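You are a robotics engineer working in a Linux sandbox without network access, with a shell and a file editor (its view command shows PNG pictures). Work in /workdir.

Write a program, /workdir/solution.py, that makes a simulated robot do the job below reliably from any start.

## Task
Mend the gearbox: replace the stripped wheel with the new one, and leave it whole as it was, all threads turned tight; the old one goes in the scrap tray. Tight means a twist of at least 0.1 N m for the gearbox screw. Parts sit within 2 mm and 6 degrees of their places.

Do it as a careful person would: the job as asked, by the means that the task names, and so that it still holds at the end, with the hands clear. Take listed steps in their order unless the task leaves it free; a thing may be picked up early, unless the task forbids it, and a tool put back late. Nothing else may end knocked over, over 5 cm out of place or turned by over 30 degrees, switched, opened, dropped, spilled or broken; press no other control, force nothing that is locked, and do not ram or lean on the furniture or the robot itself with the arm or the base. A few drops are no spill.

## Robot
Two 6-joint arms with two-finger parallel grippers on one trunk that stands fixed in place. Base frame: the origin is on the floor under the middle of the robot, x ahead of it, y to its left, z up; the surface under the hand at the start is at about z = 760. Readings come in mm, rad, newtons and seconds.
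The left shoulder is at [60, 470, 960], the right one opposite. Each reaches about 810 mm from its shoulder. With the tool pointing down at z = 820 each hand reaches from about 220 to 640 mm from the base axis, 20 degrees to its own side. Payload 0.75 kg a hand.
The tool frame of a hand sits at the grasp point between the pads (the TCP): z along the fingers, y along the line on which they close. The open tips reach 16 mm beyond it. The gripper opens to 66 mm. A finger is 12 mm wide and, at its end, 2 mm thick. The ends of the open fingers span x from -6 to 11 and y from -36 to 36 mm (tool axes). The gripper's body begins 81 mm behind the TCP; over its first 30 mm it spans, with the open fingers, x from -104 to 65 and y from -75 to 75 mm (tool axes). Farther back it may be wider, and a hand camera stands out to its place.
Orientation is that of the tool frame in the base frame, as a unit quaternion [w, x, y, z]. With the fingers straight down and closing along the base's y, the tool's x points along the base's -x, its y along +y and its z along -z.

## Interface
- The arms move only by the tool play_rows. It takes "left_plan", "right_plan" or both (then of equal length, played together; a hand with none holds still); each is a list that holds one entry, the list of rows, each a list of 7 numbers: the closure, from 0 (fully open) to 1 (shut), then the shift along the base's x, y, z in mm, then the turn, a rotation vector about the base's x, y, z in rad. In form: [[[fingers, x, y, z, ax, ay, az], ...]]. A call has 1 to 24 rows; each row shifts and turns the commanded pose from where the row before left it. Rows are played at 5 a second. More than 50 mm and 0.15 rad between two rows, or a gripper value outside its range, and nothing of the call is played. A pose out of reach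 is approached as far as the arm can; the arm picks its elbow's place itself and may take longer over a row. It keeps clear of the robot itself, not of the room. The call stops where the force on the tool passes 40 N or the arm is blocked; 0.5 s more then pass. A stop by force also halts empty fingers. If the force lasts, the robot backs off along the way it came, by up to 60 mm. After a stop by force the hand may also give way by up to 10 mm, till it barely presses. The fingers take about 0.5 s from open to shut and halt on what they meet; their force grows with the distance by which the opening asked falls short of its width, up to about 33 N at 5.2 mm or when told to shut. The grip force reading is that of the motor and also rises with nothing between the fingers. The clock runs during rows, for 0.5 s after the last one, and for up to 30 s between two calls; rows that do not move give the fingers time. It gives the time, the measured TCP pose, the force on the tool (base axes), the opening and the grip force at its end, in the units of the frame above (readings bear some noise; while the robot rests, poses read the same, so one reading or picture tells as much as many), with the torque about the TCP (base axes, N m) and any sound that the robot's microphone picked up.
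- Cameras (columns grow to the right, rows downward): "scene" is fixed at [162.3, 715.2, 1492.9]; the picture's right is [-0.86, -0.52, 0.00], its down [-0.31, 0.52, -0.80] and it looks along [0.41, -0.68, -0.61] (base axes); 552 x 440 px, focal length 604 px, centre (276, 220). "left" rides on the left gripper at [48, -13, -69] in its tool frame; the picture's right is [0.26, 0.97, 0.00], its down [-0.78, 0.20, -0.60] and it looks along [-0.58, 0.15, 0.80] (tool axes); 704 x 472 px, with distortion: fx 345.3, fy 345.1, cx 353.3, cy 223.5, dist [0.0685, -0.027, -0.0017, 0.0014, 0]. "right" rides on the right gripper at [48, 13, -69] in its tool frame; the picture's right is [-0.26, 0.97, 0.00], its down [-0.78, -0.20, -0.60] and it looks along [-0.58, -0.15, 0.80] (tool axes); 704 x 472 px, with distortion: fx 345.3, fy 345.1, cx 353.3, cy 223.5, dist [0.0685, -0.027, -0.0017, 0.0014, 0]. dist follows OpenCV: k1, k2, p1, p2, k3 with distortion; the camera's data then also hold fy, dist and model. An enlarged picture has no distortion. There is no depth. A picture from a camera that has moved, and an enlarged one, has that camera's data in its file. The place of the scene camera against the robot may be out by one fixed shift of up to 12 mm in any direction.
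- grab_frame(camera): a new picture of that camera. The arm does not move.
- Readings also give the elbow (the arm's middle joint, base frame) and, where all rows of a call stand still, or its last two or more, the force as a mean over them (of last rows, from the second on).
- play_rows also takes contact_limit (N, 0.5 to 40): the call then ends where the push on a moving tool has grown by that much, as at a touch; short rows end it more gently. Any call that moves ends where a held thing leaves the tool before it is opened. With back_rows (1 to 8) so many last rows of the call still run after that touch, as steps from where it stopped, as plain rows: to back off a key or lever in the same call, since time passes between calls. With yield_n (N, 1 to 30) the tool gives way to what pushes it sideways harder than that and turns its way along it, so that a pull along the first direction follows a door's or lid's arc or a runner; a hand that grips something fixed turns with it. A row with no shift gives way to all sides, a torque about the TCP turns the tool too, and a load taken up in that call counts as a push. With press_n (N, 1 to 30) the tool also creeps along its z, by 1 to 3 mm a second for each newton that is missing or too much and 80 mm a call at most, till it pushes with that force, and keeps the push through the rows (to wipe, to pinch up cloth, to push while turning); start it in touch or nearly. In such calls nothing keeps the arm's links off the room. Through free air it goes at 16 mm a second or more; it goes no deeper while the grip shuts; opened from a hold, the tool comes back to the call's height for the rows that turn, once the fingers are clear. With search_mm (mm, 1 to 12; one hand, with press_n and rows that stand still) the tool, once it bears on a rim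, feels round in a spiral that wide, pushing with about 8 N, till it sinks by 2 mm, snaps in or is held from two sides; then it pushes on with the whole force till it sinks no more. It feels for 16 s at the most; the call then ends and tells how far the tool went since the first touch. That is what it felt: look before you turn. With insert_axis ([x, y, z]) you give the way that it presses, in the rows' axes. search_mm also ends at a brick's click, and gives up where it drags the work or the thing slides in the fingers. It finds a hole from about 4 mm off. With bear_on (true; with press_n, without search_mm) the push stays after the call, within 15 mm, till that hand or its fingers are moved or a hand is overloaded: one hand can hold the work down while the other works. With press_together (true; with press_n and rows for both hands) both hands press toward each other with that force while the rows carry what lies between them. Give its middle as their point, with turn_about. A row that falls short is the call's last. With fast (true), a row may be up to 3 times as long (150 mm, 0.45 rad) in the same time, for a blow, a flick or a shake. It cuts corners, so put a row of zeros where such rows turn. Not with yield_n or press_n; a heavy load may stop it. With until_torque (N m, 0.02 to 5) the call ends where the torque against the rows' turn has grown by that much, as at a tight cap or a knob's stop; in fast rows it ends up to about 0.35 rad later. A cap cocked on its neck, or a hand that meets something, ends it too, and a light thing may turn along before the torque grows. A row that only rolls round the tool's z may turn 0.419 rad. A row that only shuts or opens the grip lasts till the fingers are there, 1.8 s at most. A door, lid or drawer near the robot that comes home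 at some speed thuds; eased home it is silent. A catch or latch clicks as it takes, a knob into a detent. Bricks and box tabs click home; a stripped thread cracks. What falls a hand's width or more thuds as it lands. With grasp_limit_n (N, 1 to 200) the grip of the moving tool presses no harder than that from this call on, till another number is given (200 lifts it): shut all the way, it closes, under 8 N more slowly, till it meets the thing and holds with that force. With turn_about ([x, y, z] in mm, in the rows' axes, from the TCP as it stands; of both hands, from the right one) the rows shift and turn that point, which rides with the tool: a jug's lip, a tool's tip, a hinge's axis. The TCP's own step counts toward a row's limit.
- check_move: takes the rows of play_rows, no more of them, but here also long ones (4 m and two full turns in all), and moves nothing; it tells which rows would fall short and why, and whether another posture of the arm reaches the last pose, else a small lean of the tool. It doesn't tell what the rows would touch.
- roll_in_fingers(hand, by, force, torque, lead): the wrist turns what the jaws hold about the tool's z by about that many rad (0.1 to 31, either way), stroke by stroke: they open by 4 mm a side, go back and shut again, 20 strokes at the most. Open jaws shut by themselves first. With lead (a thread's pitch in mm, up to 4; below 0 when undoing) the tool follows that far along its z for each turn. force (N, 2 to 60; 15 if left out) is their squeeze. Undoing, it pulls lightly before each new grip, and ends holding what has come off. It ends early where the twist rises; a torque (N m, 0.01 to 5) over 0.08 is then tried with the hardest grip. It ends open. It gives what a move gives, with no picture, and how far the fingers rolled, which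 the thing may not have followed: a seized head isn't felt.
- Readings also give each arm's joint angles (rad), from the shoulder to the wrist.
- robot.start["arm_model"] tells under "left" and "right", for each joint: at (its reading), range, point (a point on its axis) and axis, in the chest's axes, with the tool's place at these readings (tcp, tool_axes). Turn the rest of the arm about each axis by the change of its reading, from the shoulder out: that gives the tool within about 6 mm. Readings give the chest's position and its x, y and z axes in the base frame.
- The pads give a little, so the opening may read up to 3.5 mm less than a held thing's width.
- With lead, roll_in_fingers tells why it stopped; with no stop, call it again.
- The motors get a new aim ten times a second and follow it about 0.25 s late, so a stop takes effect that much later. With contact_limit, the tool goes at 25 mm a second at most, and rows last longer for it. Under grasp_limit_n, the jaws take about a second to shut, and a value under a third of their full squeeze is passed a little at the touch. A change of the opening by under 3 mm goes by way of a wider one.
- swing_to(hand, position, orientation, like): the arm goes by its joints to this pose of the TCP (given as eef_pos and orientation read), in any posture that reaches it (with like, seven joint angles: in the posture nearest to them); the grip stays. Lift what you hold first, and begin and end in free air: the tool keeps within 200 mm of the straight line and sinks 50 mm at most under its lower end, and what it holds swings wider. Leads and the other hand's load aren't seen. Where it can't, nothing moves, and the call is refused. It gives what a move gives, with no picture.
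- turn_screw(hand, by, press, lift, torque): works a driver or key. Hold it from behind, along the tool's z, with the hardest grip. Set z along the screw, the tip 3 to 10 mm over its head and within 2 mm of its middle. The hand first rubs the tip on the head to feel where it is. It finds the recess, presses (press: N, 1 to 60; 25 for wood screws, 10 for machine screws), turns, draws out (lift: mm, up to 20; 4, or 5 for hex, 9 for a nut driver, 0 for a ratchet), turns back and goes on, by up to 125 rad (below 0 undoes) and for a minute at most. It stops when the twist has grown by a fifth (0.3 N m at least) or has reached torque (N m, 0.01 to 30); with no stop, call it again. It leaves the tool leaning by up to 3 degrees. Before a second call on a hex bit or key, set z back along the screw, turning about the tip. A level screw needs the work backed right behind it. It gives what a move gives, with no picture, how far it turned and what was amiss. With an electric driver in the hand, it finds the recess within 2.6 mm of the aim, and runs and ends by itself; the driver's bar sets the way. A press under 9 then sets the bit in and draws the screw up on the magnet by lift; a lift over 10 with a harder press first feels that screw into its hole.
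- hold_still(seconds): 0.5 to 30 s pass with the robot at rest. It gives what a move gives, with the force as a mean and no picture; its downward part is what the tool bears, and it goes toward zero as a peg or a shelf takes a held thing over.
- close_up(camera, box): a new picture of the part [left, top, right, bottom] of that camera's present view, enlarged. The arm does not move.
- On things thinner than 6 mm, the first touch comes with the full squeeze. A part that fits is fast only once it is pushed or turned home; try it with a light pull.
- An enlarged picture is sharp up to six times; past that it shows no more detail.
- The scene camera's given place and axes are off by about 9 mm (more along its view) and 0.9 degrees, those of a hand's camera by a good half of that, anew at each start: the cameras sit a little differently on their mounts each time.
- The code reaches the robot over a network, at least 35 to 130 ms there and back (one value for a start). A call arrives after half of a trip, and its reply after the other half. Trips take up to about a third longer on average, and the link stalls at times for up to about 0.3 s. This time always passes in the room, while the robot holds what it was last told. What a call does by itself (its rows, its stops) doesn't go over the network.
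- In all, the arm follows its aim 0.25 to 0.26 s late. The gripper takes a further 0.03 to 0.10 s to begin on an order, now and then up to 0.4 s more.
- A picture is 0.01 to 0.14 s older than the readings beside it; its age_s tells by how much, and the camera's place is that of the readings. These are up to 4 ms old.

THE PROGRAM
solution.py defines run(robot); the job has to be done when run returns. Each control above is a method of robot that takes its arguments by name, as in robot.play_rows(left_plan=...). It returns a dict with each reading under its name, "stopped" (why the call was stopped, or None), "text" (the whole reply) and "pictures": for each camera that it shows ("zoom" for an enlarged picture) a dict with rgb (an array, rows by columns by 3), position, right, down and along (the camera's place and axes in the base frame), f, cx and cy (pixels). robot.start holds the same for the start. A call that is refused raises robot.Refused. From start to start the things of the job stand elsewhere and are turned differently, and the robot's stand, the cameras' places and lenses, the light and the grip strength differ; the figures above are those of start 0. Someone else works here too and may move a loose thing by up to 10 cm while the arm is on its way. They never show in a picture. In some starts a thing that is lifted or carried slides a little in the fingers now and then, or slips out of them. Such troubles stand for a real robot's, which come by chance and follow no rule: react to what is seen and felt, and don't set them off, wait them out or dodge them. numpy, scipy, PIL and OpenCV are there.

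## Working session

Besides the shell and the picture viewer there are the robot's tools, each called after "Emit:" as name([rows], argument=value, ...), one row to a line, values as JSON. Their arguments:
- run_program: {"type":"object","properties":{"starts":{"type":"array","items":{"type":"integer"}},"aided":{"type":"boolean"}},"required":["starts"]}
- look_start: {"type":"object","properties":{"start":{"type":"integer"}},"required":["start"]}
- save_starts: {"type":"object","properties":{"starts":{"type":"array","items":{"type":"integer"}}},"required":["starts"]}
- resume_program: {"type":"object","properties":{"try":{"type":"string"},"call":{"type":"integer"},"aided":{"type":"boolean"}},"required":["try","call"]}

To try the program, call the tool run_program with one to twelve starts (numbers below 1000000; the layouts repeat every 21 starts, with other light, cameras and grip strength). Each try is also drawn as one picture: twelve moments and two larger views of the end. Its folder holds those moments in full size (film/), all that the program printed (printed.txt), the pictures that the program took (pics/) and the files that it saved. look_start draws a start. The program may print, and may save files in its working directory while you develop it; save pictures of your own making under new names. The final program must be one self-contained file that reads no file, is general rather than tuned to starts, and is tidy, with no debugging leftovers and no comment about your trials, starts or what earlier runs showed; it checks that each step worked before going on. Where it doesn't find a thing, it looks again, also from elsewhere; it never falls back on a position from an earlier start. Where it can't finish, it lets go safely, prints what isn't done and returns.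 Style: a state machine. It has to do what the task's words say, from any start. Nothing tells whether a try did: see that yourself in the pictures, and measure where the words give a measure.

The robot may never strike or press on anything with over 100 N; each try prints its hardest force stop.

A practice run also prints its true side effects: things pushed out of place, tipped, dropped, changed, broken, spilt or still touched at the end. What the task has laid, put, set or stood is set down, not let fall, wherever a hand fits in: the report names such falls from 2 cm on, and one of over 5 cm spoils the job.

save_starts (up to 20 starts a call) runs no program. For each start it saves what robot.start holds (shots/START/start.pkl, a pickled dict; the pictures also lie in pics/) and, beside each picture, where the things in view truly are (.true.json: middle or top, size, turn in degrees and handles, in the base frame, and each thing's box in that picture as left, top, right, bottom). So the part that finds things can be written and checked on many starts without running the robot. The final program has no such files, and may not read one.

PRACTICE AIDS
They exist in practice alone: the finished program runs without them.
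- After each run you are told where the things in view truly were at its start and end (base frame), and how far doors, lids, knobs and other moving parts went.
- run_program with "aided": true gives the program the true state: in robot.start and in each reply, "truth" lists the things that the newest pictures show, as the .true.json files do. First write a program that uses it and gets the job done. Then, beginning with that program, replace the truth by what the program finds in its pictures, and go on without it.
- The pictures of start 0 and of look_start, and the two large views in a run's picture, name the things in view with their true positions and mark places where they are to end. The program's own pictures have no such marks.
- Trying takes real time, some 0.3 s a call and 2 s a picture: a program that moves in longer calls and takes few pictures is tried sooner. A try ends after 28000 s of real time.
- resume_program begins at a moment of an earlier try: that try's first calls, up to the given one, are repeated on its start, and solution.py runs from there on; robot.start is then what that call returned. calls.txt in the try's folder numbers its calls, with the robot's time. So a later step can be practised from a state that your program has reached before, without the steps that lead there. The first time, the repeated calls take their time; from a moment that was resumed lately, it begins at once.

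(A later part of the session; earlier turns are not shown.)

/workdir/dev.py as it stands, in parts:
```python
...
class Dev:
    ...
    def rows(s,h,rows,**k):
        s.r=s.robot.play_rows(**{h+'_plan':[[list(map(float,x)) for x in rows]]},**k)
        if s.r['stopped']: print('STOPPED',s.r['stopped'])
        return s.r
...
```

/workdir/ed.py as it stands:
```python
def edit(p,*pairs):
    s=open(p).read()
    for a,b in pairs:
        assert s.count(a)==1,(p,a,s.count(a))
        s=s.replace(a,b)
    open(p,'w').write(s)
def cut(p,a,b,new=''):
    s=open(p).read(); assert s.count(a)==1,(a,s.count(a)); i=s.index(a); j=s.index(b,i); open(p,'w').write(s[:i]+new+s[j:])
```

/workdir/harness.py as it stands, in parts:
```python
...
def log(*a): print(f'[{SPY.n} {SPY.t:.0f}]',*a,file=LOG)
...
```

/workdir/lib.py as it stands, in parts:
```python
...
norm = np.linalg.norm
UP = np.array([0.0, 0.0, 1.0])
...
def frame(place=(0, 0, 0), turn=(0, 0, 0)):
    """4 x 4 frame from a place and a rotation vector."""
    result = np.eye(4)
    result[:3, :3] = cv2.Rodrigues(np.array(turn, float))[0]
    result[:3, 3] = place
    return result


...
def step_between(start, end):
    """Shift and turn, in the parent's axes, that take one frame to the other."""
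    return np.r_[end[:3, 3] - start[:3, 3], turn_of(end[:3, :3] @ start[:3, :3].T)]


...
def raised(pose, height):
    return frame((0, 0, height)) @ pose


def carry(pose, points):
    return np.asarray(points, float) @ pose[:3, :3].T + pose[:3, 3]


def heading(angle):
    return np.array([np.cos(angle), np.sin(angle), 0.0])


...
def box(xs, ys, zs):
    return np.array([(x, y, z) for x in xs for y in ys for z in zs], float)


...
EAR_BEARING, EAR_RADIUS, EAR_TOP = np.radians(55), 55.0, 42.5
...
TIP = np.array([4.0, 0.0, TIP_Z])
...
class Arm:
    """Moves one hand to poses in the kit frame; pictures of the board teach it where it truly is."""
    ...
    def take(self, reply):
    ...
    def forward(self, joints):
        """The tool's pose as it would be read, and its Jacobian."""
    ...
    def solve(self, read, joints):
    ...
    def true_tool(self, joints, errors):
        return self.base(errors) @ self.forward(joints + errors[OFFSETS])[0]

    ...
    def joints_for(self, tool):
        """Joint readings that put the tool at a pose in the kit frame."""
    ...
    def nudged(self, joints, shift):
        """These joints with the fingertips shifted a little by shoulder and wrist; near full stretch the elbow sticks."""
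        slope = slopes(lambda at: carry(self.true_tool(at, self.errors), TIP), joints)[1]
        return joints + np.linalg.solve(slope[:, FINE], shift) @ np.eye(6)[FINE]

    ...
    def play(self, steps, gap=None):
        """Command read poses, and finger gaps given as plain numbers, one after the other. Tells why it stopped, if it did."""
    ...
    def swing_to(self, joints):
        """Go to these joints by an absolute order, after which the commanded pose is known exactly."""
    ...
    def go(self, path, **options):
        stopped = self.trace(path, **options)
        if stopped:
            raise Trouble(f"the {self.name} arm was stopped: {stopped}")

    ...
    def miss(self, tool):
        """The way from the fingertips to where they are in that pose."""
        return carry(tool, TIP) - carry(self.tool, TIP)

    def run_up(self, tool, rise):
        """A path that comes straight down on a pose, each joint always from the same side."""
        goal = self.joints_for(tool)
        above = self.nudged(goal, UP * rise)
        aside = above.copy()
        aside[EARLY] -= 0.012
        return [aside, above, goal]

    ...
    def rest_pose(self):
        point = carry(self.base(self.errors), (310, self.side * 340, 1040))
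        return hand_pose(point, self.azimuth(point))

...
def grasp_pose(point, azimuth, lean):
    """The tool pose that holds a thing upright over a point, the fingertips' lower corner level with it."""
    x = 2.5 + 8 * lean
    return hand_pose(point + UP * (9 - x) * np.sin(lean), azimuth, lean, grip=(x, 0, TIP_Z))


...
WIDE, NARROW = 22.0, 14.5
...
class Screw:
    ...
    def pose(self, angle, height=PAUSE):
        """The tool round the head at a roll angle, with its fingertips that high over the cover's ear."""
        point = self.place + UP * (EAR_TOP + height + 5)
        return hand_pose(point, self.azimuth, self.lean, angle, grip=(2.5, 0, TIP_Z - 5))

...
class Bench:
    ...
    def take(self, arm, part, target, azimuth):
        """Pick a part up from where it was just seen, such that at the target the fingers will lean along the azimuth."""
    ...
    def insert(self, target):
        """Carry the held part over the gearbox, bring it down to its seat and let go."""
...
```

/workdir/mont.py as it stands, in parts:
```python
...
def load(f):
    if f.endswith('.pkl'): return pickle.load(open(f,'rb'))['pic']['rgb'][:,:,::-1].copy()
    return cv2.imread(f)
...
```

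```bash
cd /workdir; head -22 runs/043_start23/printed.txt | cut -c1-220; head -22 runs/043_start48/printed.txt | cut -c1-220; head -30 runs/043_start48/calls.txt | cut -c1-200
```

```text
posture [ 929.1  794.2  653.2   -0.3 1157.1    1.5] [452.5 -55.2 993.1] slack [ -1.3 -19.4  -9.3   2.3   5.8   0.8]
joint 1
 c [-16.4 -13.4 -10.4  -7.4  -4.4  -1.4   1.6   4.6   7.6  10.6   7.6   4.6   1.6  -1.4  -4.4  -7.4 -10.4 -13.4 -16.4 -19.4 -22.4 -25.4 -28.4 -31.4 -34.4 -37.4 -40.4 -43.4]
 q [ 0.  -0.5 -0.1 -0.1  8.4 10.3 10.3 17.1 19.4 27.3 31.7 31.8 32.5 32.2 32.2 31.2 31.2 31.  25.1 23.8 22.8 13.9 12.4 11.5  6.2  5.6  5.   0.3]
 others [-0.3  0.3 -8.9  2.5 16.  -1.5]
joint 2
 c [ -1.6   1.4   4.4   7.4  10.4  13.4  16.4  19.4  22.4  25.4  22.4  19.4  16.4  13.4  10.4   7.4   4.4   1.4  -1.6  -4.6  -7.6 -10.6 -13.6 -16.6 -19.6 -22.6 -25.6 -28.6]
 q [  0.5  18.1  18.5  12.5  12.8  26.7  18.9  25.6  30.9  30.9  32.5  25.2  19.8  15.2  16.4  12.8   2.6   2.5   1.1   0.4  -0.6  -0.5 -11.3 -20.5 -20.6 -20.2 -20.5 -25.7]
 others [ -0.4   2.1 -25.7   3.1   7.3   0.2]
joint 0
 c [ 1.2  2.7  4.2  5.7  7.2  8.7 10.2 11.7 10.2  8.7  7.2  5.7  4.2  2.7  1.2 -0.3 -1.8 -3.3 -4.8 -6.3 -7.8 -9.3]
 q [ 0.2  0.1  0.3  2.1  3.8  4.4  5.2  8.6  8.6  8.7  8.4  8.6  7.7  6.6  4.   3.8  2.8  2.7  0.4 -0.8 -1.7 -3.3]
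 others [-3.3  1.5 -9.4 -2.9  8.7  0.3]
joint 3
 c [ 3.   4.2  5.4  6.6  7.8  9.  10.2 11.4 10.2  9.   7.8  6.6  5.4  4.2  3.   1.8  0.6 -0.6 -1.8 -3.  -4.2 -5.4]
 q [-0.  -0.2  4.7  4.7  4.7  4.7  4.7  4.7  4.7  4.7  4.7  4.7  4.7  4.8  4.8  4.8  4.8  5.1 -0.1 -2.2 -2.2 -2.2]
 others [ -0.2   0.7 -13.6  -2.2  12.3   1.6]
joint 4
 c [-16.  -14.8 -13.6 -12.4 -11.2 -10.   -8.8  -7.6  -8.8 -10.  -11.2 -12.4 -13.6 -14.8 -16.  -17.2 -18.4 -19.6 -20.8 -22.  -23.2 -24.4]
 q [ -0.   -1.8  -3.8  -4.   -9.3  -9.   -2.1  -5.2  -5.6  -5.7  -3.8  -3.8   4.9   9.9   6.8   6.8  -1.5  -1.7  -3.1  -1.8 -18.5 -16.3]
 others [  0.2   4.4  10.6   0.2 -16.3   0.1]
posture [ 854.3  515.4 1391.5   -1.9 1005.3  497.3] [407.3  71.8 898.3] slack [ -0.6 -17.7 -10.1  -0.3  -4.7  -1.4]
posture [ 932.4  795.7  652.9   -0.  1162.     2.2] [450.2 -55.9 992. ] slack [ -1.1 -18.8 -14.4   0.2   0.3   1.7]
joint 1
 c [-15.8 -12.8  -9.8  -6.8  -3.8  -0.8   2.2   5.2   8.2  11.2   8.2   5.2   2.2  -0.8  -3.8  -6.8  -9.8 -12.8 -15.8 -18.8 -21.8 -24.8 -27.8 -30.8 -33.8 -36.8 -39.8 -42.8]
 q [-0.   0.1  0.4  0.4 11.2 11.2 11.  11.  21.4 21.4 21.5 22.2 22.6 22.7 22.5 21.8 21.7 21.5 21.4 21.9 14.7 12.8 12.8 11.4 10.8  7.6  3.4  1.8]
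 others [ -0.6   1.8 -12.4  -2.    3.7  -0.2]
joint 2
 c [ -4.  -1.   2.   5.   8.  11.  14.  17.  20.  23.  20.  17.  14.  11.   8.   5.   2.  -1.  -4.  -7. -10. -13. -16. -19. -22. -25. -28. -31.]
 q [ 14.8  18.   17.2  17.8  24.9  24.9  24.8  24.7  31.7  38.8  38.6  24.2  19.5  17.7  15.5  15.5  12.7  10.7  10.7   0.1  -4.3  -8.5  -6.4 -13.7 -15.4 -16.  -16.1 -18.8]
 others [ -0.6   1.6 -18.8  -2.3   3.8  -0.2]
joint 0
 c [ 1.4  2.9  4.4  5.9  7.4  8.9 10.4 11.9 10.4  8.9  7.4  5.9  4.4  2.9  1.4 -0.1 -1.6 -3.1 -4.6 -6.1 -7.6 -9.1]
 q [ 0.1  0.1  0.1  2.9  3.5  3.7  6.5  7.5  7.9  8.1  8.2  7.9  7.9  8.   7.6  4.6  3.4  2.3  1.2 -1.2 -3.  -4.4]
 others [-4.4  1.2 -5.6  0.2  1.4 -0.1]
joint 3
 c [ 1.6  2.8  4.   5.2  6.4  7.6  8.8 10.   8.8  7.6  6.4  5.2  4.   2.8  1.6  0.4 -0.8 -2.  -3.2 -4.4 -5.6 -6.8]
 q [0.  0.  0.2 9.1 9.1 9.1 9.1 9.  9.  9.  8.9 8.9 9.  9.  9.  2.1 2.  2.  2.  2.1 2.1 2.1]
 others [-0.7 -0.3 -3.   2.1  6.1 -0.1]
joint 4
 c [ 2.7  3.9  5.1  6.3  7.5  8.7  9.9 11.1  9.9  8.7  7.5  6.3  5.1  3.9  2.7  1.5  0.3 -0.9 -2.1 -3.3 -4.5 -5.7]
 q [ 0.  18.8 21.7 18.6 17.3 14.8 14.8 14.9 14.6 14.9 15.  14.9 17.1 23.6 24.  23.9  4.9  4.9  6.3  6.3 11.9 12.2]
 others [ -0.5   5.5 -19.6   3.6  12.2   0.3]
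posture [ 851.9  515.3 1395.     3.1 1000.1  489.9] [407.7  72.1 897.6] slack [ -0.9 -18.  -11.6  -1.1   0.9  -1.7]
1 1.3 s swing_to
2 2.7 s swing_to
3 3.5 s swing_to
4 4.3 s play_rows
5 5.0 s play_rows
6 5.8 s play_rows
7 6.5 s play_rows
8 7.3 s play_rows
9 8.0 s play_rows
10 8.8 s play_rows
11 9.6 s play_rows
12 10.3 s play_rows
13 11.1 s play_rows
14 11.8 s play_rows
15 12.6 s play_rows
16 13.3 s play_rows
17 14.1 s play_rows
18 14.8 s play_rows
19 16.0 s play_rows
20 16.7 s play_rows
21 17.5 s play_rows
22 18.2 s play_rows
23 19.0 s play_rows
24 19.8 s play_rows
25 20.5 s play_rows
26 21.3 s play_rows
27 22.0 s play_rows
28 22.9 s play_rows
29 23.7 s play_rows
30 24.6 s play_rows
```

```bash
cd /workdir; cat > solution.py <<'E'
import sys; sys.path.insert(0,'/workdir')
from lib import *
def run(robot):
    np.set_printoptions(precision=1,suppress=True,linewidth=250)
    a=Arm(robot,'left'); b=Arm(robot,'right')
    b.swing_to(b.joints_for(b.rest_pose()))
    for dist,lean in ((662,21),(560,10)):
        az=-0.93; p=a.shoulder*[1,1,0]+heading(az)*dist+UP*885
        tool=grasp_pose(p,az,np.radians(lean)); a.swing_to(a.joints_for(raised(tool,30))); a.swing_to(a.joints)
        R=frame(turn=UP*az)[:3,:3]
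        print('posture',a.joints*1e3)
        q=a.joints.copy(); out=[]
        for k in range(4): a.play([a.aim]); out.append((a.joints-q)*1e3)
        print('zero rows',np.array(out)[:,[1,2,4]].ravel())
        shift=np.zeros(3); res={k:[] for k in 'ABCD'}
        for k in range(27):
            a.go([a.nudged(a.joints,UP*16)]+a.run_up(frame(shift)@tool,16)); m=a.miss(tool); res['A'].append(m@R); shift=shift+m/(min(k,5)+1.3)
            low=raised(tool,-8); mode='BCD'[k%3]
            if mode=='B':
                c=a.solve(a.aim,a.joints); q=a.joints.copy(); d=8/dist; c[1]+=d; q[1]+=d; want=a.true_tool(q,a.errors); a.play([a.forward(c)[0]]); res['B'].append(a.miss(want)@R)
            elif mode=='C':
                a.go([a.nudged(a.joints,a.miss(low))]); res['C'].append(a.miss(low)@R)
            else:
                q=a.joints.copy(); d=8/dist; q[1]+=d; want=a.true_tool(q,a.errors); a.go([q]); res['D'].append(a.miss(want)@R)
        print('shift',shift@R)
        for k,v in res.items():
            v=np.array(v[3:] if k=='A' else v); print(k,'mean',v.mean(0),'sd',np.round(v.std(0),2).tolist(),'rad',v[:9,0],'z',v[:9,2])
E
```

```text
(no output)
```

Emit:
run_program(starts=[23,48], aided=true)

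```text
start 23: the program ran to its end; ended at 187 s after 121 calls; force stops 0; side effects: none; picture: runs/044_start23/film.png
truly, at the start (base frame, mm): wheel middle [447.0, 164.0, 786.0], turned 82.0 degrees; gearbox cover middle [455.0, -60.0, 824.0], turned -125.0 degrees; gearbox screw middle [487.0, -15.0, 812.0], turned -90.0 degrees; gearbox screw middle [424.0, -105.0, 812.0], turned -90.0 degrees; scrap top [550.0, -330.0, 776.0], turned -90.0 degrees; yellow stubby screwdriver middle [425.0, -311.0, 820.0], turned 96.0 degrees; spare wiper motor middle [473.0, -119.0, 802.0], turned -90.0 degrees; gearbox kit board middle [495.0, -80.0, 784.0], turned -90.0 degrees; scrap tray middle [550.0, -330.0, 785.0], turned -90.0 degrees; red motor switch middle [688.0, -310.0, 878.0], turned to 12.0 degrees (shut -12.0, open 12.0); black switch box middle [688.0, -310.0, 865.0], turned -90.0 degrees; red battery lead middle [743.0, -150.0, 880.0]; red supply lead middle [700.0, -450.0, 861.0]
truly, at the end (base frame, mm): wheel middle [447.0, 164.0, 786.0], turned 82.0 degrees; gearbox cover middle [455.0, -60.0, 824.0], turned -125.0 degrees; gearbox screw middle [487.0, -15.0, 812.0], turned -90.0 degrees; gearbox screw middle [424.0, -105.0, 812.0], turned -90.0 degrees; scrap top [550.0, -330.0, 776.0], turned -90.0 degrees; gearbox kit board middle [495.0, -80.0, 784.0], turned -90.0 degrees; spare wiper motor middle [473.0, -119.0, 802.0], turned -90.0 degrees; yellow stubby screwdriver middle [425.0, -311.0, 820.0], turned 96.0 degrees; scrap tray middle [550.0, -330.0, 785.0], turned -90.0 degrees; red battery lead middle [743.0, -150.0, 880.0]; gearbox leaflet middle [766.0, 210.0, 893.0], turned -98.0 degrees; red motor switch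 middle [688.0, -310.0, 878.0], turned to 12.0 degrees (shut -12.0, open 12.0); black switch box middle [688.0, -310.0, 865.0], turned -90.0 degrees; red supply lead middle [700.0, -450.0, 861.0]
truly, parts that move: red motor switch turns from -12 (shut) to 12 (open) degrees: 12 at the start, 12 to 12 on the way, 12 at the end
posture [ 930.3 1155.2  340.2   -0.1 1484.2    3.2]
zero rows [-0.4  0.2 -0.1 -0.6  0.1 -0.1 -0.8  0.1 -0.  -1.1 -0.2  0.7]
shift [24.6  1.  16.9]
A mean [ 5.3 -0.   1. ] sd [0.82, 0.58, 5.31] rad [6.3 4.7 4.7 6.  5.  5.2 4.9 5.9 5.2] z [10.1  6.7 -3.6 12.1  6.  -4.7 -3.7  3.4  1.5]
B mean [-0.2  0.1 -4.3] sd [1.17, 0.55, 7.6] rad [-0.2 -1.5 -2.6 -0.2  0.2 -0.2  0.1  1.2  1.4] z [ -5.9 -14.7 -17.8   1.2  -5.1   2.5  -4.3  -2.4   7.8]
C mean [2.  0.  8.9] sd [0.87, 0.24, 3.7] rad [2.2 2.2 1.8 0.8 0.9 2.  3.3 3.6 1.7] z [ 7.3  6.   6.5  4.9 10.8 12.9 15.9 10.7  4.7]
D mean [ 2.6 -0.1 10.5] sd [0.97, 0.23, 3.2] rad [0.9 1.5 3.3 2.8 3.5 3.6 1.9 1.9 3.8] z [ 8.6  7.8 11.5 14.8 16.5  6.9  9.   7.7 11.6]
posture [ 929.6  667.5 1030.1   -2.  1280.8   -1.7]
zero rows [-0.2 -1.8  9.5  0.1 -2.3  9.4  0.6 -3.7  9.8  0.5 -3.7  9.8]
shift [1.4 0.3 1.1]
A mean [ 0.1 -0.  -0.3] sd [0.94, 0.69, 1.32] rad [ 1.8 -0.4  0.5  0.4 -0.7  0.5 -1.  -0.2  0.7] z [ 1.7  0.5 -0.6 -0.5  0.   0.2 -1.5 -1.1  2.6]
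B mean [0.3 0.1 1.4] sd [0.81, 0.18, 1.52] rad [ 1.  -0.1  1.4 -0.1 -0.1  1.2  0.   0.6 -1.4] z [ 0.4  0.4  3.6  1.3  0.5  4.2  1.5  1.8 -0.9]
C mean [ 0.4 -0.1  0.5] sd [0.84, 0.51, 1.42] rad [-1.1 -0.1  0.5  1.8  0.8  0.7 -0.5  1.1 -0.1] z [-1.7  1.7  0.3  1.3  1.   3.  -1.1  1.  -0.9]
D mean [0.8 0.1 0.3] sd [0.67, 0.18, 1.65] rad [-0.2  1.   0.1  1.9  0.8  1.3  1.4  0.1  0.7] z [-1.4 -0.2 -0.   2.4  2.9  1.8  0.3 -1.6 -1.7]

start 48: the program ran to its end; ended at 182 s after 121 calls; force stops 0; side effects: none; picture: runs/044_start48/film.png
truly, at the start (base frame, mm): wheel middle [448.0, 145.0, 786.0], turned -11.0 degrees; gearbox cover middle [455.0, -60.0, 824.0], turned -125.0 degrees; gearbox screw middle [487.0, -15.0, 812.0], turned -90.0 degrees; gearbox screw middle [424.0, -105.0, 812.0], turned -90.0 degrees; scrap top [550.0, -330.0, 776.0], turned -90.0 degrees; yellow stubby screwdriver middle [425.0, -311.0, 820.0], turned 96.0 degrees; spare wiper motor middle [473.0, -119.0, 802.0], turned -90.0 degrees; gearbox kit board middle [495.0, -80.0, 784.0], turned -90.0 degrees; scrap tray middle [550.0, -330.0, 785.0], turned -90.0 degrees; red motor switch middle [688.0, -311.0, 878.0], turned to 12.0 degrees (shut -12.0, open 12.0); black switch box middle [688.0, -310.0, 865.0], turned -90.0 degrees; red battery lead middle [743.0, -150.0, 880.0]
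truly, at the end (base frame, mm): wheel middle [448.0, 145.0, 786.0], turned -11.0 degrees; gearbox cover middle [455.0, -60.0, 824.0], turned -125.0 degrees; gearbox screw middle [424.0, -105.0, 812.0], turned -90.0 degrees; scrap top [550.0, -330.0, 776.0], turned -90.0 degrees; gearbox kit board middle [495.0, -80.0, 784.0], turned -90.0 degrees; spare wiper motor middle [473.0, -119.0, 802.0], turned -90.0 degrees; yellow stubby screwdriver middle [425.0, -311.0, 820.0], turned 96.0 degrees; scrap tray middle [550.0, -330.0, 785.0], turned -90.0 degrees; red battery lead middle [743.0, -150.0, 880.0]; gearbox leaflet middle [751.0, 216.0, 893.0], turned -87.0 degrees; red motor switch middle [688.0, -311.0, 878.0], turned to 12.0 degrees (shut -12.0, open 12.0); black switch box middle [688.0, -310.0, 865.0], turned -90.0 degrees; red supply lead middle [700.0, -450.0, 861.0]
truly, parts that move: red motor switch turns from -12 (shut) to 12 (open) degrees: 12 at the start, 12 to 12 on the way, 12 at the end
posture [ 933.7 1134.4  339.1    0.3 1490.9    2. ]
zero rows [-1.7 20.3 -9.6 -1.8 20.2 -9.6 -1.8 20.2 -9.6 -1.9 20.2 -9.5]
shift [24.9  0.8 17.5]
A mean [4.9 0.2 1.2] sd [5.39, 0.65, 13.76] rad [30.5  5.3  5.3  3.7  3.7  4.2  3.   3.9  3.6] z [ 62.4 -13.1  -7.3  -7.   -7.7  -4.   -3.    1.   -3.1]
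B mean [-0.5  0.3 -0.6] sd [1.24, 0.49, 4.73] rad [-0.4 -2.9  0.5  1.7 -0.2 -0.6 -1.6 -1.2 -0. ] z [-1.1 -7.   1.1  9.7 -1.1 -0.9 -7.5  0.1  1. ]
C mean [ 1.6 -0.1  5.9] sd [0.83, 0.51, 1.39] rad [1.3 1.6 0.5 0.2 2.4 2.3 2.9 1.2 1.9] z [6.4 6.  3.  4.2 6.3 7.9 6.4 6.2 7.2]
D mean [1.7 0.  5.7] sd [0.47, 0.22, 0.75] rad [0.9 1.2 1.5 1.3 2.1 1.5 2.1 2.5 1.8] z [4.9 5.3 4.8 5.7 7.  5.1 5.3 6.3 6.5]
posture [ 929.8  661.5 1040.4    0.3 1276.2   -4.7]
zero rows [ 0.  -0.1 -0.1  0.  -0.1 -0.1  0.  -0.1 -0.1  0.   0.   0. ]
shift [1.5 1.3 1.8]
A mean [-0.   0.4 -0.2] sd [0.63, 0.63, 0.74] rad [-0.3 -0.3 -1.   0.4 -0.8 -0.3 -0.  -0.8 -0. ] z [-0.5  0.7 -0.7 -0.3 -0.9 -0.5  0.2 -0.6  0.1]
B mean [0.3 0.3 0.8] sd [1.03, 0.38, 1.45] rad [ 1.7  0.6  0.   0.4  0.2 -0.3  0.4  1.4 -2.1] z [ 3.1  1.3  1.   0.2 -0.2  0.4  0.7  2.7 -2.1]
C mean [ 0.2 -0.   0. ] sd [0.72, 0.41, 1.05] rad [-0.5  0.2  1.1  0.   0.  -0.5 -1.   1.3  0.8] z [-0.1  0.6  2.2 -0.6 -0.8  0.4 -1.5  0.7 -0.7]
D mean [1.  0.1 1.3] sd [0.64, 0.37, 1.52] rad [ 1.8  0.2  1.1  1.3  0.7  1.9 -0.1  1.5  0.7] z [ 3.7  1.8  1.8  1.2 -0.7  2.9 -1.1  1.8 -0.1]
```

```bash
cd /workdir; cat > an6.py <<'E'
import sys,pickle,numpy as np
import harness
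from lib import *
np.set_printoptions(precision=1,suppress=True,linewidth=200)
for run in sys.argv[1:]:
    S=pickle.load(open(f'runs/{run}/states.pkl','rb')); L=pickle.load(open(f'runs/{run}/log.pkl','rb')); keys=sorted(S)
    print('--',run); out={}
    for i,(n,name,k,r) in enumerate(L):
        if name!='play_rows': continue
        h='left' if 'left_plan' in k else 'right'; rows=k[h+'_plan'][0]
        if abs(rows[0][0]-(1-NARROW/66))>1e-3: continue
        job=pickle.loads(S[max(x for x in keys if x<n)]); a=job.bench.arms[h]; a.take(r)
        tip=carry(a.tool,TIP); s=min(job.screws,key=lambda s:norm((s.place-tip)[:2]))
        low=carry(a.tool,box((-1,9),(-8.8,8.8),(16,)))[:,2].min()-EAR_TOP
        nxt=L[i+1]; ok=nxt[2][h+'_plan'][0][0][0]==1
        m=a.miss(s.pose(s.angle,0))@s.pose(s.angle,0)[:3,:3]
        out.setdefault((h,round(np.degrees(s.lean)/3)*3,job.state.name[:4]),[]).append(f"{'' if ok else '*'}{m[2]:.1f}/{low:.1f}/{r[h+'_wrist_force'][2]:.0f}"+('' if ok else f'({m[0]:.1f},{m[1]:.1f})')+('' if not ok or abs(nxt[3][h+'_finger_gap']-9.7)<1.8 else '!'))
    for k,v in out.items(): print(k,' '.join(v))
E
python3 an6.py 042_start27 042_start48 042_start44 042_start22 042_start31
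```

```text
Traceback (most recent call last):
  File "/workdir/an6.py", line 7, in <module>
    print('--',run); out={}
    ~~~~~^^^^^^^^^^
  File "/workdir/harness.py", line 9, in say
    def say(*a): log(*a); print(f'[{SPY.n}]',*a,flush=True)
                 ~~~^^^^
  File "/workdir/harness.py", line 8, in log
    def log(*a): print(f'[{SPY.n} {SPY.t:.0f}]',*a,file=LOG)
                           ^^^
NameError: name 'SPY' is not defined. Did you mean: 'Spy'?
```

```bash
cd /workdir; sed -i 's/^from lib import \*/from lib import *\nfrom builtins import print/' an6.py; python3 an6.py 042_start27 042_start48 042_start44 042_start22 042_start31
```

```text
-- 042_start27Traceback (most recent call last):
  File "/workdir/an6.py", line 17, in <module>
    m=a.miss(s.pose(s.angle,0))@s.pose(s.angle,0)[:3,:3]
             ~~~~~~^^^^^^^^^^^
  File "/workdir/lib.py", line 853, in pose
    return hand_pose(point, self.azimuth, self.lean, angle, grip=(2.5, 0, TIP_Z - 5))
  File "/workdir/lib.py", line 782, in hand_pose
    return leaning @ frame(turn=UP * roll) @ TOOL_DOWN @ frame(-np.array(grip, float))
                                ~~~^~~~~~
TypeError: unsupported operand type(s) for *: 'float' and 'NoneType'
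```

```bash
cd /workdir; python3 - <<'E'
from ed import *
edit('an6.py',("m=a.miss(s.pose(s.angle,0))@s.pose(s.angle,0)[:3,:3]","ang=min(np.linspace(-3,3,241),key=lambda g:norm(step_between(s.pose(g,0),a.tool)[3:])); m=a.miss(s.pose(ang,0))@s.pose(ang,0)[:3,:3]"))
E
python3 an6.py 042_start27 042_start48 042_start44 042_start22 042_start31
```

```text
-- 042_start27
('right', 9, 'UNDO') 1.4/0.8/3 *2.2/1.9/3(-2.8,-0.6) 1.4/0.8/4 1.5/0.8/3 1.6/0.9/4 1.8/1.2/4 1.6/0.7/4 1.8/0.7/6
('right', 12, 'UNDO') 1.6/0.2/10
('right', 0, 'UNDO') 0.7/0.6/5 0.5/0.5/4 0.7/0.7/4 0.4/0.3/6 0.5/0.4/6 0.5/0.4/5 0.5/0.5/9 0.7/0.6/3 0.5/0.5/5 0.5/0.5/4
('right', 12, 'DO_U') 1.7/1.2/2 *1.5/1.2/4(-4.0,1.0) *1.4/1.0/5(-3.9,0.2) *1.4/1.0/6(-3.7,1.0) 1.8/1.0/7 1.9/1.2/5 1.8/1.1/4 1.8/1.1/5 *2.4/2.2/3(-3.9,0.4) 1.2/0.7/6 0.8/0.1/7 2.2/0.8/7 2.0/0.5/8 *2.4/0.9/3(2.1,1.5) *2.3/1.0/6(4.1,1.5) *2.4/0.8/6(1.6,0.9) 2.1/0.5/9 2.1/0.7/7 *2.3/0.7/10(2.3,0.7) 2.0/0.4/9 *2.2/0.8/8(3.1,0.7) 2.0/0.3/11 1.9/0.3/8 *2.3/0.7/7(2.4,-0.4) 1.9/0.6/7 *2.3/0.7/5(2.5,-0.1) *2.2/0.7/9(2.2,1.0) 1.9/0.3/12
('right', 0, 'DO_U') 0.7/0.6/4 0.5/0.5/8 0.8/0.7/5 0.5/0.4/6 0.5/0.4/6 0.7/0.6/5 0.6/0.6/5 0.7/0.7/6 0.6/0.5/6 0.7/0.7/6 0.4/0.3/7 0.5/0.5/5 0.6/0.5/7 0.8/0.8/4 0.6/0.5/5 0.7/0.6/5 0.7/0.5/6 0.6/0.5/5
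-- 042_start48
('right', 9, 'UNDO') 1.6/1.0/5 1.5/0.8/3 1.6/1.2/4 1.6/0.9/2 1.5/0.8/4 1.7/0.9/4 1.4/0.4/3! 1.3/0.4/4! *2.2/1.1/4(-0.9,-0.2)
('right', 12, 'UNDO') 1.6/0.9/4 *2.5/1.3/4(-2.0,0.5) 2.3/0.9/5
('right', 0, 'UNDO') 0.8/0.8/5 0.8/0.7/4 0.8/0.7/4 0.8/0.7/4 0.6/0.6/5 0.8/0.8/6 0.8/0.7/6 0.9/0.9/4
('right', 12, 'DO_U') 1.4/0.7/4 1.4/0.4/5 1.7/1.1/5 1.3/0.3/4 1.2/0.4/3 1.8/1.0/2 2.1/0.3/7 *2.3/0.6/4(1.6,-0.1) *2.3/0.8/4(2.5,-0.2) *2.4/0.9/4(2.4,-0.3) 2.1/0.4/8 *2.5/0.7/5(0.7,-1.0) *2.5/0.9/5(1.2,-0.3) 2.0/0.5/9 *2.6/0.7/6(-0.3,-0.9) 2.0/0.4/5 *2.3/0.4/8(0.3,-1.0) 2.3/0.5/4 *2.4/0.6/3(0.2,-0.5) *2.5/0.8/4(0.4,-0.7) 1.9/0.5/7 *2.3/0.7/2(1.0,-0.4) 2.2/0.4/5 *2.3/0.5/8(0.3,-1.7) *2.5/0.7/5(0.4,-1.2) *2.6/0.8/5(0.7,-1.7) *2.5/0.7/8(0.3,-0.8) 2.1/0.4/8 *2.2/0.5/3(1.9,-0.9) 2.1/0.5/9 2.2/0.6/4 2.1/0.5/4 *2.3/0.7/5(1.1,0.5) 1.9/0.3/10 *2.3/0.7/5(1.0,-0.0) *2.4/0.9/6(1.8,1.0) *2.3/0.5/6(-0.1,0.0) 2.2/0.5/9 *2.4/0.6/5(1.4,-1.0) 2.1/0.6/11 2.0/0.3/7 2.2/0.4/6 2.1/0.4/9 2.2/0.5/10 *2.6/0.9/7(1.3,0.1) *2.3/0.7/6(1.7,0.3) 2.1/0.4/11 *2.3/0.5/7(0.3,0.6) 2.0/0.4/7
('right', 0, 'DO_U') 0.8/0.8/5 0.8/0.7/7 0.6/0.6/7 0.8/0.8/7 0.8/0.7/7 0.7/0.7/7 0.4/0.4/9 0.7/0.6/8 0.9/0.9/9 0.8/0.7/8 0.7/0.6/7 0.8/0.8/8 0.8/0.8/8 0.9/0.8/6 0.7/0.6/7 0.7/0.6/7 0.7/0.6/8 0.7/0.7/8
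-- 042_start44
('right', 9, 'UNDO') 0.9/0.4/7 1.2/0.5/4 1.3/0.7/2 0.8/0.0/9 1.5/1.1/5 0.8/0.2/6 1.2/0.3/2 1.2/0.2/3
('right', 0, 'UNDO') 0.7/0.6/5 0.6/0.5/6 0.4/0.3/7 0.3/0.3/7 0.5/0.5/6 0.6/0.5/6 0.5/0.4/6 0.4/0.4/8
('right', 9, 'DO_U') 1.2/0.6/6 2.0/1.1/0 1.4/0.6/1 1.5/0.8/4 1.5/0.7/4 1.5/1.0/3 2.1/0.9/4 2.0/0.6/6 1.8/0.4/4 *2.2/0.8/7(1.2,-0.0) 1.8/0.4/7 2.1/0.8/5 *2.3/0.8/4(1.0,-1.3) 2.0/0.5/5 2.0/0.4/3 1.8/0.3/9 1.7/0.3/9 2.1/0.8/4
('right', 0, 'DO_U') 0.5/0.4/6 0.4/0.3/7 0.4/0.4/4 0.6/0.5/7 0.4/0.3/5 0.4/0.4/4 0.3/0.2/5 0.5/0.4/7 0.6/0.5/9 0.6/0.6/8 0.7/0.6/5 0.9/0.7/5 0.6/0.4/4 0.6/0.4/7 0.4/0.3/7 0.4/0.3/6 0.8/0.6/7 0.3/0.1/7
-- 042_start22
('right', 0, 'UNDO') 1.3/1.1/6 1.6/1.5/1 1.2/1.0/7 1.2/1.0/3 1.0/0.9/8 1.1/1.0/6 1.4/1.3/2 1.5/1.4/1 0.7/0.7/10 0.6/0.6/9 0.8/0.8/7 0.8/0.8/7 0.7/0.6/8 0.7/0.6/9 0.8/0.8/9 0.7/0.7/8
('right', 0, 'DO_U') 1.1/1.0/0 1.2/1.1/1 1.2/1.2/1 1.1/1.0/1 1.4/1.2/2 1.2/1.0/3 1.3/1.0/0 1.1/0.9/3 1.2/1.0/4 1.4/1.2/1 1.2/1.0/4 1.3/1.2/1 1.0/0.9/6 1.3/1.0/3 1.0/0.8/7 1.1/0.9/6 0.8/0.7/8 0.7/0.7/6 0.6/0.5/10 0.7/0.7/7 0.8/0.7/7 0.8/0.7/7 0.7/0.7/8 0.8/0.7/8 0.6/0.6/8 0.7/0.6/7 0.7/0.6/9 0.7/0.7/7 0.7/0.7/9 0.7/0.6/7 0.6/0.6/5 0.6/0.5/9
-- 042_start31
('left', 0, 'UNDO') 1.2/1.2/8 1.3/1.2/7 1.2/1.2/5 1.5/1.3/4 1.2/1.2/4 1.1/1.1/5 1.3/1.2/4 0.9/0.9/5 1.2/1.1/5 1.2/1.1/4 1.0/0.9/7 1.0/0.8/5 1.5/1.2/5 1.1/1.0/5 1.1/1.0/6 1.1/0.9/6 1.3/1.1/5 1.0/0.9/9 0.9/0.7/6 *1.2/1.0/6(-1.0,-2.6) 1.1/1.0/8 1.0/0.8/10 1.0/0.9/5
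('left', 0, 'DO_U') 1.1/0.9/4 1.0/0.8/3 1.1/0.9/4 1.5/1.2/0 1.1/1.0/4 0.9/0.7/4 0.9/0.8/6 0.9/0.8/4 0.9/0.9/4 0.9/0.7/4 1.1/0.9/5 0.8/0.6/6 0.8/0.6/5 0.9/0.8/4 1.0/0.8/4 1.1/1.1/4 1.0/0.9/4 1.0/0.8/6 1.0/0.9/5 1.1/1.0/4 1.0/0.9/5 0.8/0.7/4 0.7/0.6/5 0.6/0.6/4 1.0/1.0/5 1.0/0.9/6 0.9/0.8/5 1.0/1.0/6 0.7/0.6/6 0.8/0.6/5 0.8/0.8/6 0.8/0.6/6 1.0/0.9/4 0.7/0.7/5 0.9/0.8/4 0.6/0.5/4 0.8/0.7/5 0.6/0.5/6 *2.9/2.9/4(1.6,-1.1) 0.8/0.8/4 1.0/0.9/5 0.7/0.6/4
```

```bash
cd /workdir; grep -l 'left the' runs/*/dev.txt | while read f; do echo "== $f"; grep -E 'STOP.*left the|has left the' -B2 -A9 $f | grep -E 'STOP|has left|picked|spot|seated|thud|click' | cut -c1-200 | head -12; done
```

```text
== runs/040_start23/dev.txt
[80 157] STOP play_rows: stopped in row 18 (right hand): the held thing left the tool; the commanded pose is now the measured one
[304 568]   picked gap 28.4 F [-0.5, -0.8, -5.9]
[306 570] take off the thrust ring: the thrust ring has left the fingers
[310 574]   spot thrust ring 25 (-58.4,105.5,-1.0 y0.4 t0.6) n77 s0.91 dev1.1 brass T(-59,106,0 y-84 t0) 0.1s
[316 584]   spot scrap tray 25 (92.1,-274.3,7.4 y-0.0 t0.2) n80 s0.94 dev0.6 red T(95,-270,0 y-90 t0) 0.3s
[320 589]   spot stripped wheel 25 (-0.4,0.1,13.9 y55.0 t0.4) n89 s0.74 dev0.4 tan T(-1,0,14 y-93 t0) 0.4s
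[355 638]   picked gap 0.0 F [-0.6, -0.2, -5.6]
[356 639] STOP swing_to: stopped (left hand): the held thing left the tool; the commanded pose is now the measured one
[357 642] fit the new wheel: the new wheel has left the fingers
== runs/040_start27/dev.txt
[50 102] STOP play_rows: stopped in row 15 (right hand): the held thing left the tool; the commanded pose is now the measured one
[65 125] STOP play_rows: stopped in row 15 (right hand): the held thing left the tool; the commanded pose is now the measured one
[80 148] STOP play_rows: stopped in row 16 (right hand): the held thing left the tool; the commanded pose is now the measured one
[95 172] STOP play_rows: stopped in row 16 (right hand): the held thing left the tool; the commanded pose is now the measured one
== runs/041_start23/dev.txt
[293 544] STOP play_rows: stopped in row 10 (right hand): the held thing left the tool; the commanded pose is now the measured one
== runs/042_start27/dev.txt
[457 788] STOP play_rows: stopped in row 10 (right hand): the held thing left the tool; the commanded pose is now the measured one
== runs/042_start31/dev.txt
[383 607] STOP play_rows: stopped in row 7 (left hand): the held thing left the tool; the commanded pose is now the measured one
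[387 612]   seated cover False (0.6,-0.7,31.8 y54.9 t0.5) n81 s0.61 dev1.3 light T(-34,132,0 y-121 t0)
[391 617]   spot cover 25 (-34.2,132.3,0.0 y59.0 t0.4) n132 s0.82 dev1.5 dark T(-34,132,0 y-121 t0) 1.3s
[396 626] fit the cover: the cover has left the fingers
[400 631]   seated cover False (0.5,-0.4,31.6 y54.9 t0.7) n80 s0.62 dev1.1 light T(-34,138,0 y-119 t0)
[404 636]   spot cover 25 (-34.2,137.9,0.1 y60.9 t0.6) n100 s0.79 dev0.7 dark T(-34,138,0 y-119 t0) 2.1s
[409 646]   picked gap 26.5 F [0.2, -0.1, -5.6]
== runs/042_start34/dev.txt
[223 423]   picked gap 27.6 F [-0.4, 0.1, -5.0]
[224 424] STOP swing_to: stopped (left hand): the held thing left the tool; the commanded pose is now the measured one
[225 426] take off the cover: the cover has left the fingers
[229 431]   spot new wheel 25 (-39.1,185.7,-0.1 y-2.5 t0.5) n113 s0.94 dev0.6 light T(-40,186,0 y18 t0) 0.2s
[233 435]   spot cover 25 None   T(0,1,34 y-131 t4) 1.8s
[233 435]   spot cover 130 None   T(0,1,34 y-131 t4) 1.7s
[233 435]   spot cover 130 None   T(0,1,34 y-131 t4) 1.8s
[237 445]   spot cover 200 None   T(0,1,34 y-131 t4) 2.5s
[335 602] STOP play_rows: stopped in row 7 (left hand): the held thing left the tool; the commanded pose is now the measured one
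[339 607]   seated new wheel False (0.8,0.5,13.5 y55.0 t1.2) n14 s0.12 dev0.7 dark T(-40,186,0 y22 t0)
[343 613]   spot new wheel 25 (-39.4,185.2,-0.2 y-1.1 t0.4) n112 s0.93 dev0.8 light T(-40,186,0 y22 t0) 0.1s
== runs/042_start37/dev.txt
[393 619]   picked gap 26.4 F [0.5, 0.3, -5.8]
[395 622] fit the cover: the cover has left the fingers
[399 626]   seated cover False (-0.7,-1.6,31.4 y55.6 t1.1) n55 s0.50 dev1.3 dark T(-13,62,-26 y-127 t45)
[402 629]   spot cover 25 None   T(-13,62,-26 y-127 t45) 1.4s
[402 629]   spot cover 130 None   T(-13,62,-26 y-127 t45) 1.8s
[402 629]   spot cover 130 None   T(-13,62,-26 y-127 t45) 1.8s
[406 638]   spot cover 200 None   T(-13,62,-26 y-127 t45) 2.4s
== runs/042_start38/dev.txt
[377 580] STOP play_rows: stopped in row 7 (left hand): the held thing left the tool; the commanded pose is now the measured one
[382 585]   seated thrust ring False (-1.5,-1.8,43.3 y56.3 t0.4) n30 s0.35 dev0.5 light T(52,98,0 y-97 t0)
[386 589]   spot thrust ring 25 (52.3,98.3,-0.2 y0.2 t0.4) n78 s0.91 dev0.6 brass T(52,98,0 y-97 t0) 0.1s
```

```bash
cd /workdir; ls runs/042_start37/ | grep -E '^[vk]0(39|40|41|42)' | tr '\n' ' '; cat mont.py meas.py viz.py | head -120; python3 mont.py v/m.png 2 1 0.8 runs/042_start37/v0399_seated.jpg runs/042_start37/v0402_spot.jpg runs/042_start37/v0406_spot.jpg runs/042_start34/v0233_spot.jpg
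```

```text
k0399_seated.pkl k0402_spot.pkl k0406_spot.pkl k0409_spot.pkl k0412_spot.pkl k0415_spot.pkl k0418_spot.pkl k0421_spot.pkl k0424_spot.pkl k0429_spot.pkl v0399_seated.jpg v0402_spot.jpg v0406_spot.jpg v0409_spot.jpg v0412_spot.jpg v0415_spot.jpg v0418_spot.jpg v0421_spot.jpg v0424_spot.jpg v0429_spot.jpg import sys,pickle,cv2,numpy as np,glob
def load(f):
    if f.endswith('.pkl'): return pickle.load(open(f,'rb'))['pic']['rgb'][:,:,::-1].copy()
    return cv2.imread(f)
def montage(files,out,cols=3,scale=1,gamma=1):
    ims=[]
    for f in files:
        im=load(f) if isinstance(f,str) else f
        if gamma!=1: im=(255*(im/255.)**gamma).astype(np.uint8)
        im=cv2.resize(im,(int(704*scale),int(472*scale)),interpolation=cv2.INTER_AREA)
        if isinstance(f,str): cv2.putText(im,f.split('/')[-1],(5,16),0,0.5,(0,255,255),1)
        ims.append(im)
    while len(ims)%cols: ims.append(ims[0]*0)
    cv2.imwrite(out,np.vstack([np.hstack(ims[i:i+cols]) for i in range(0,len(ims),cols)]))
if __name__=='__main__':
    montage(sys.argv[5:],sys.argv[1],int(sys.argv[2]),float(sys.argv[3]),float(sys.argv[4]))
from viz import *
import glob
def fit_circle(views,c,r,contrast=(0,0),arc=(0,2*np.pi),reaches=(6,4,3,2,1.5),fixz=False,n=120,verbose=True,name='',fixxy=False):
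    p=np.r_[c,r].astype(float)
    for reach in reaches:
        A=[];b=[];W=[]
        for v in views:
            sh=Shape().circle(p[:3],p[3],contrast,n,arc); ch=v.shows(sh.points)
            if ch.sum()<3: continue
            z=np.sqrt(v.focal[0]/345)
            P,nn,off,w=v.edge_offsets(sh,np.eye(4),ch,reach*z)
            base=v.project(P); J=[]
            for d in (np.eye(3)[0],np.eye(3)[1],np.eye(3)[2],sh.out[ch]):
                J.append(((v.project(P+0.01*d)-base)*nn).sum(1)/0.01)
            A.append(np.array(J).T/z); b.append(off/z); W.append(w)
        A=np.vstack(A);b=np.concatenate(b);W=np.concatenate(W); d=np.zeros(4); left=b
        for wd in (reach/2,reach/3,reach/4,reach/4):
            g=W/(1+(left/wd)**2)**2
            d=np.linalg.solve(A.T*g@A+np.diag([1e6*fixxy+1e-3,1e6*fixxy+1e-3,1e6*fixz+1e-3,1e-3]),A.T*g@b); left=b-A@d
        p+=d
    if verbose: print(name,p,'inl %.2f'%np.mean(np.abs(left)<0.6),len(left))
    return p
import lib,cv2,numpy as np,pickle
from lib import *
from mont import montage
np.set_printoptions(precision=2,suppress=True,linewidth=170)
def cam_of(p):
    T=np.eye(4); T[:3,:3]=Rotation.from_matrix(np.array([p['right'],p['down'],p['along']]).T).as_matrix(); T[:3,3]=p['position']; return T
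def draw(v,items=(),text='',gamma=0.7,mask=True):
    im=(255*(v.rgb[:,:,::-1]/255.)**gamma).astype(np.uint8).copy()
    if mask:
        c,_=cv2.findContours(v.hidden.copy(),cv2.RETR_LIST,cv2.CHAIN_APPROX_SIMPLE); cv2.drawContours(im,c,-1,(255,120,0),1)
    for it in items:
        shape,pose=it[:2]; ch=v.in_sight(shape,pose,it[2] if len(it)>2 else ())
        if not ch.any(): continue
        z=np.sqrt(v.focal[0]/345)
        P,n,off,w=v.edge_offsets(shape,pose,ch,2*z)
        for p,o in zip(v.project(P),off): cv2.circle(im,tuple((p*16).astype(int)),20,(0,255,0) if abs(o)<z else (0,0,255),-1,cv2.LINE_AA,4)
    cv2.putText(im,text,(5,20),0,0.6,(0,255,255),2); return im
def kload(f):
    d=pickle.load(open(f,'rb')); v=View.__new__(View); v.__dict__.update(d); v.rgb=v.rgb.astype(np.float32); v.gray=v.rgb.mean(2)
    v.hidden=np.unpackbits(v.hidden)[:v.gray.size].reshape(v.gray.shape); return v
def ray(v,uv):
    K=np.array([[v.focal[0],0,v.centre[0]],[0,v.focal[1],v.centre[1]],[0,0,1]]); n=cv2.undistortPoints(np.array(uv,float).reshape(-1,1,2),K,np.array(v.distortion,float)).reshape(-1,2)
    return np.c_[n,np.ones(len(n))]@v.pose[:3,:3].T
def back(v,uv,z):
    r=ray(v,uv); return v.pose[:3,3]+r*((z-v.pose[2,3])/r[:,2])[:,None]
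def lines(im,v,P,col=(0,0,255),closed=True):
    cv2.polylines(im,[(v.project(np.array(P,float))*16).astype(np.int32)],closed,col,1,cv2.LINE_AA,4)
def ring(c,r): return np.array([np.array(c,float)+r*heading(a) for a in np.arange(60)*np.pi/30])
```

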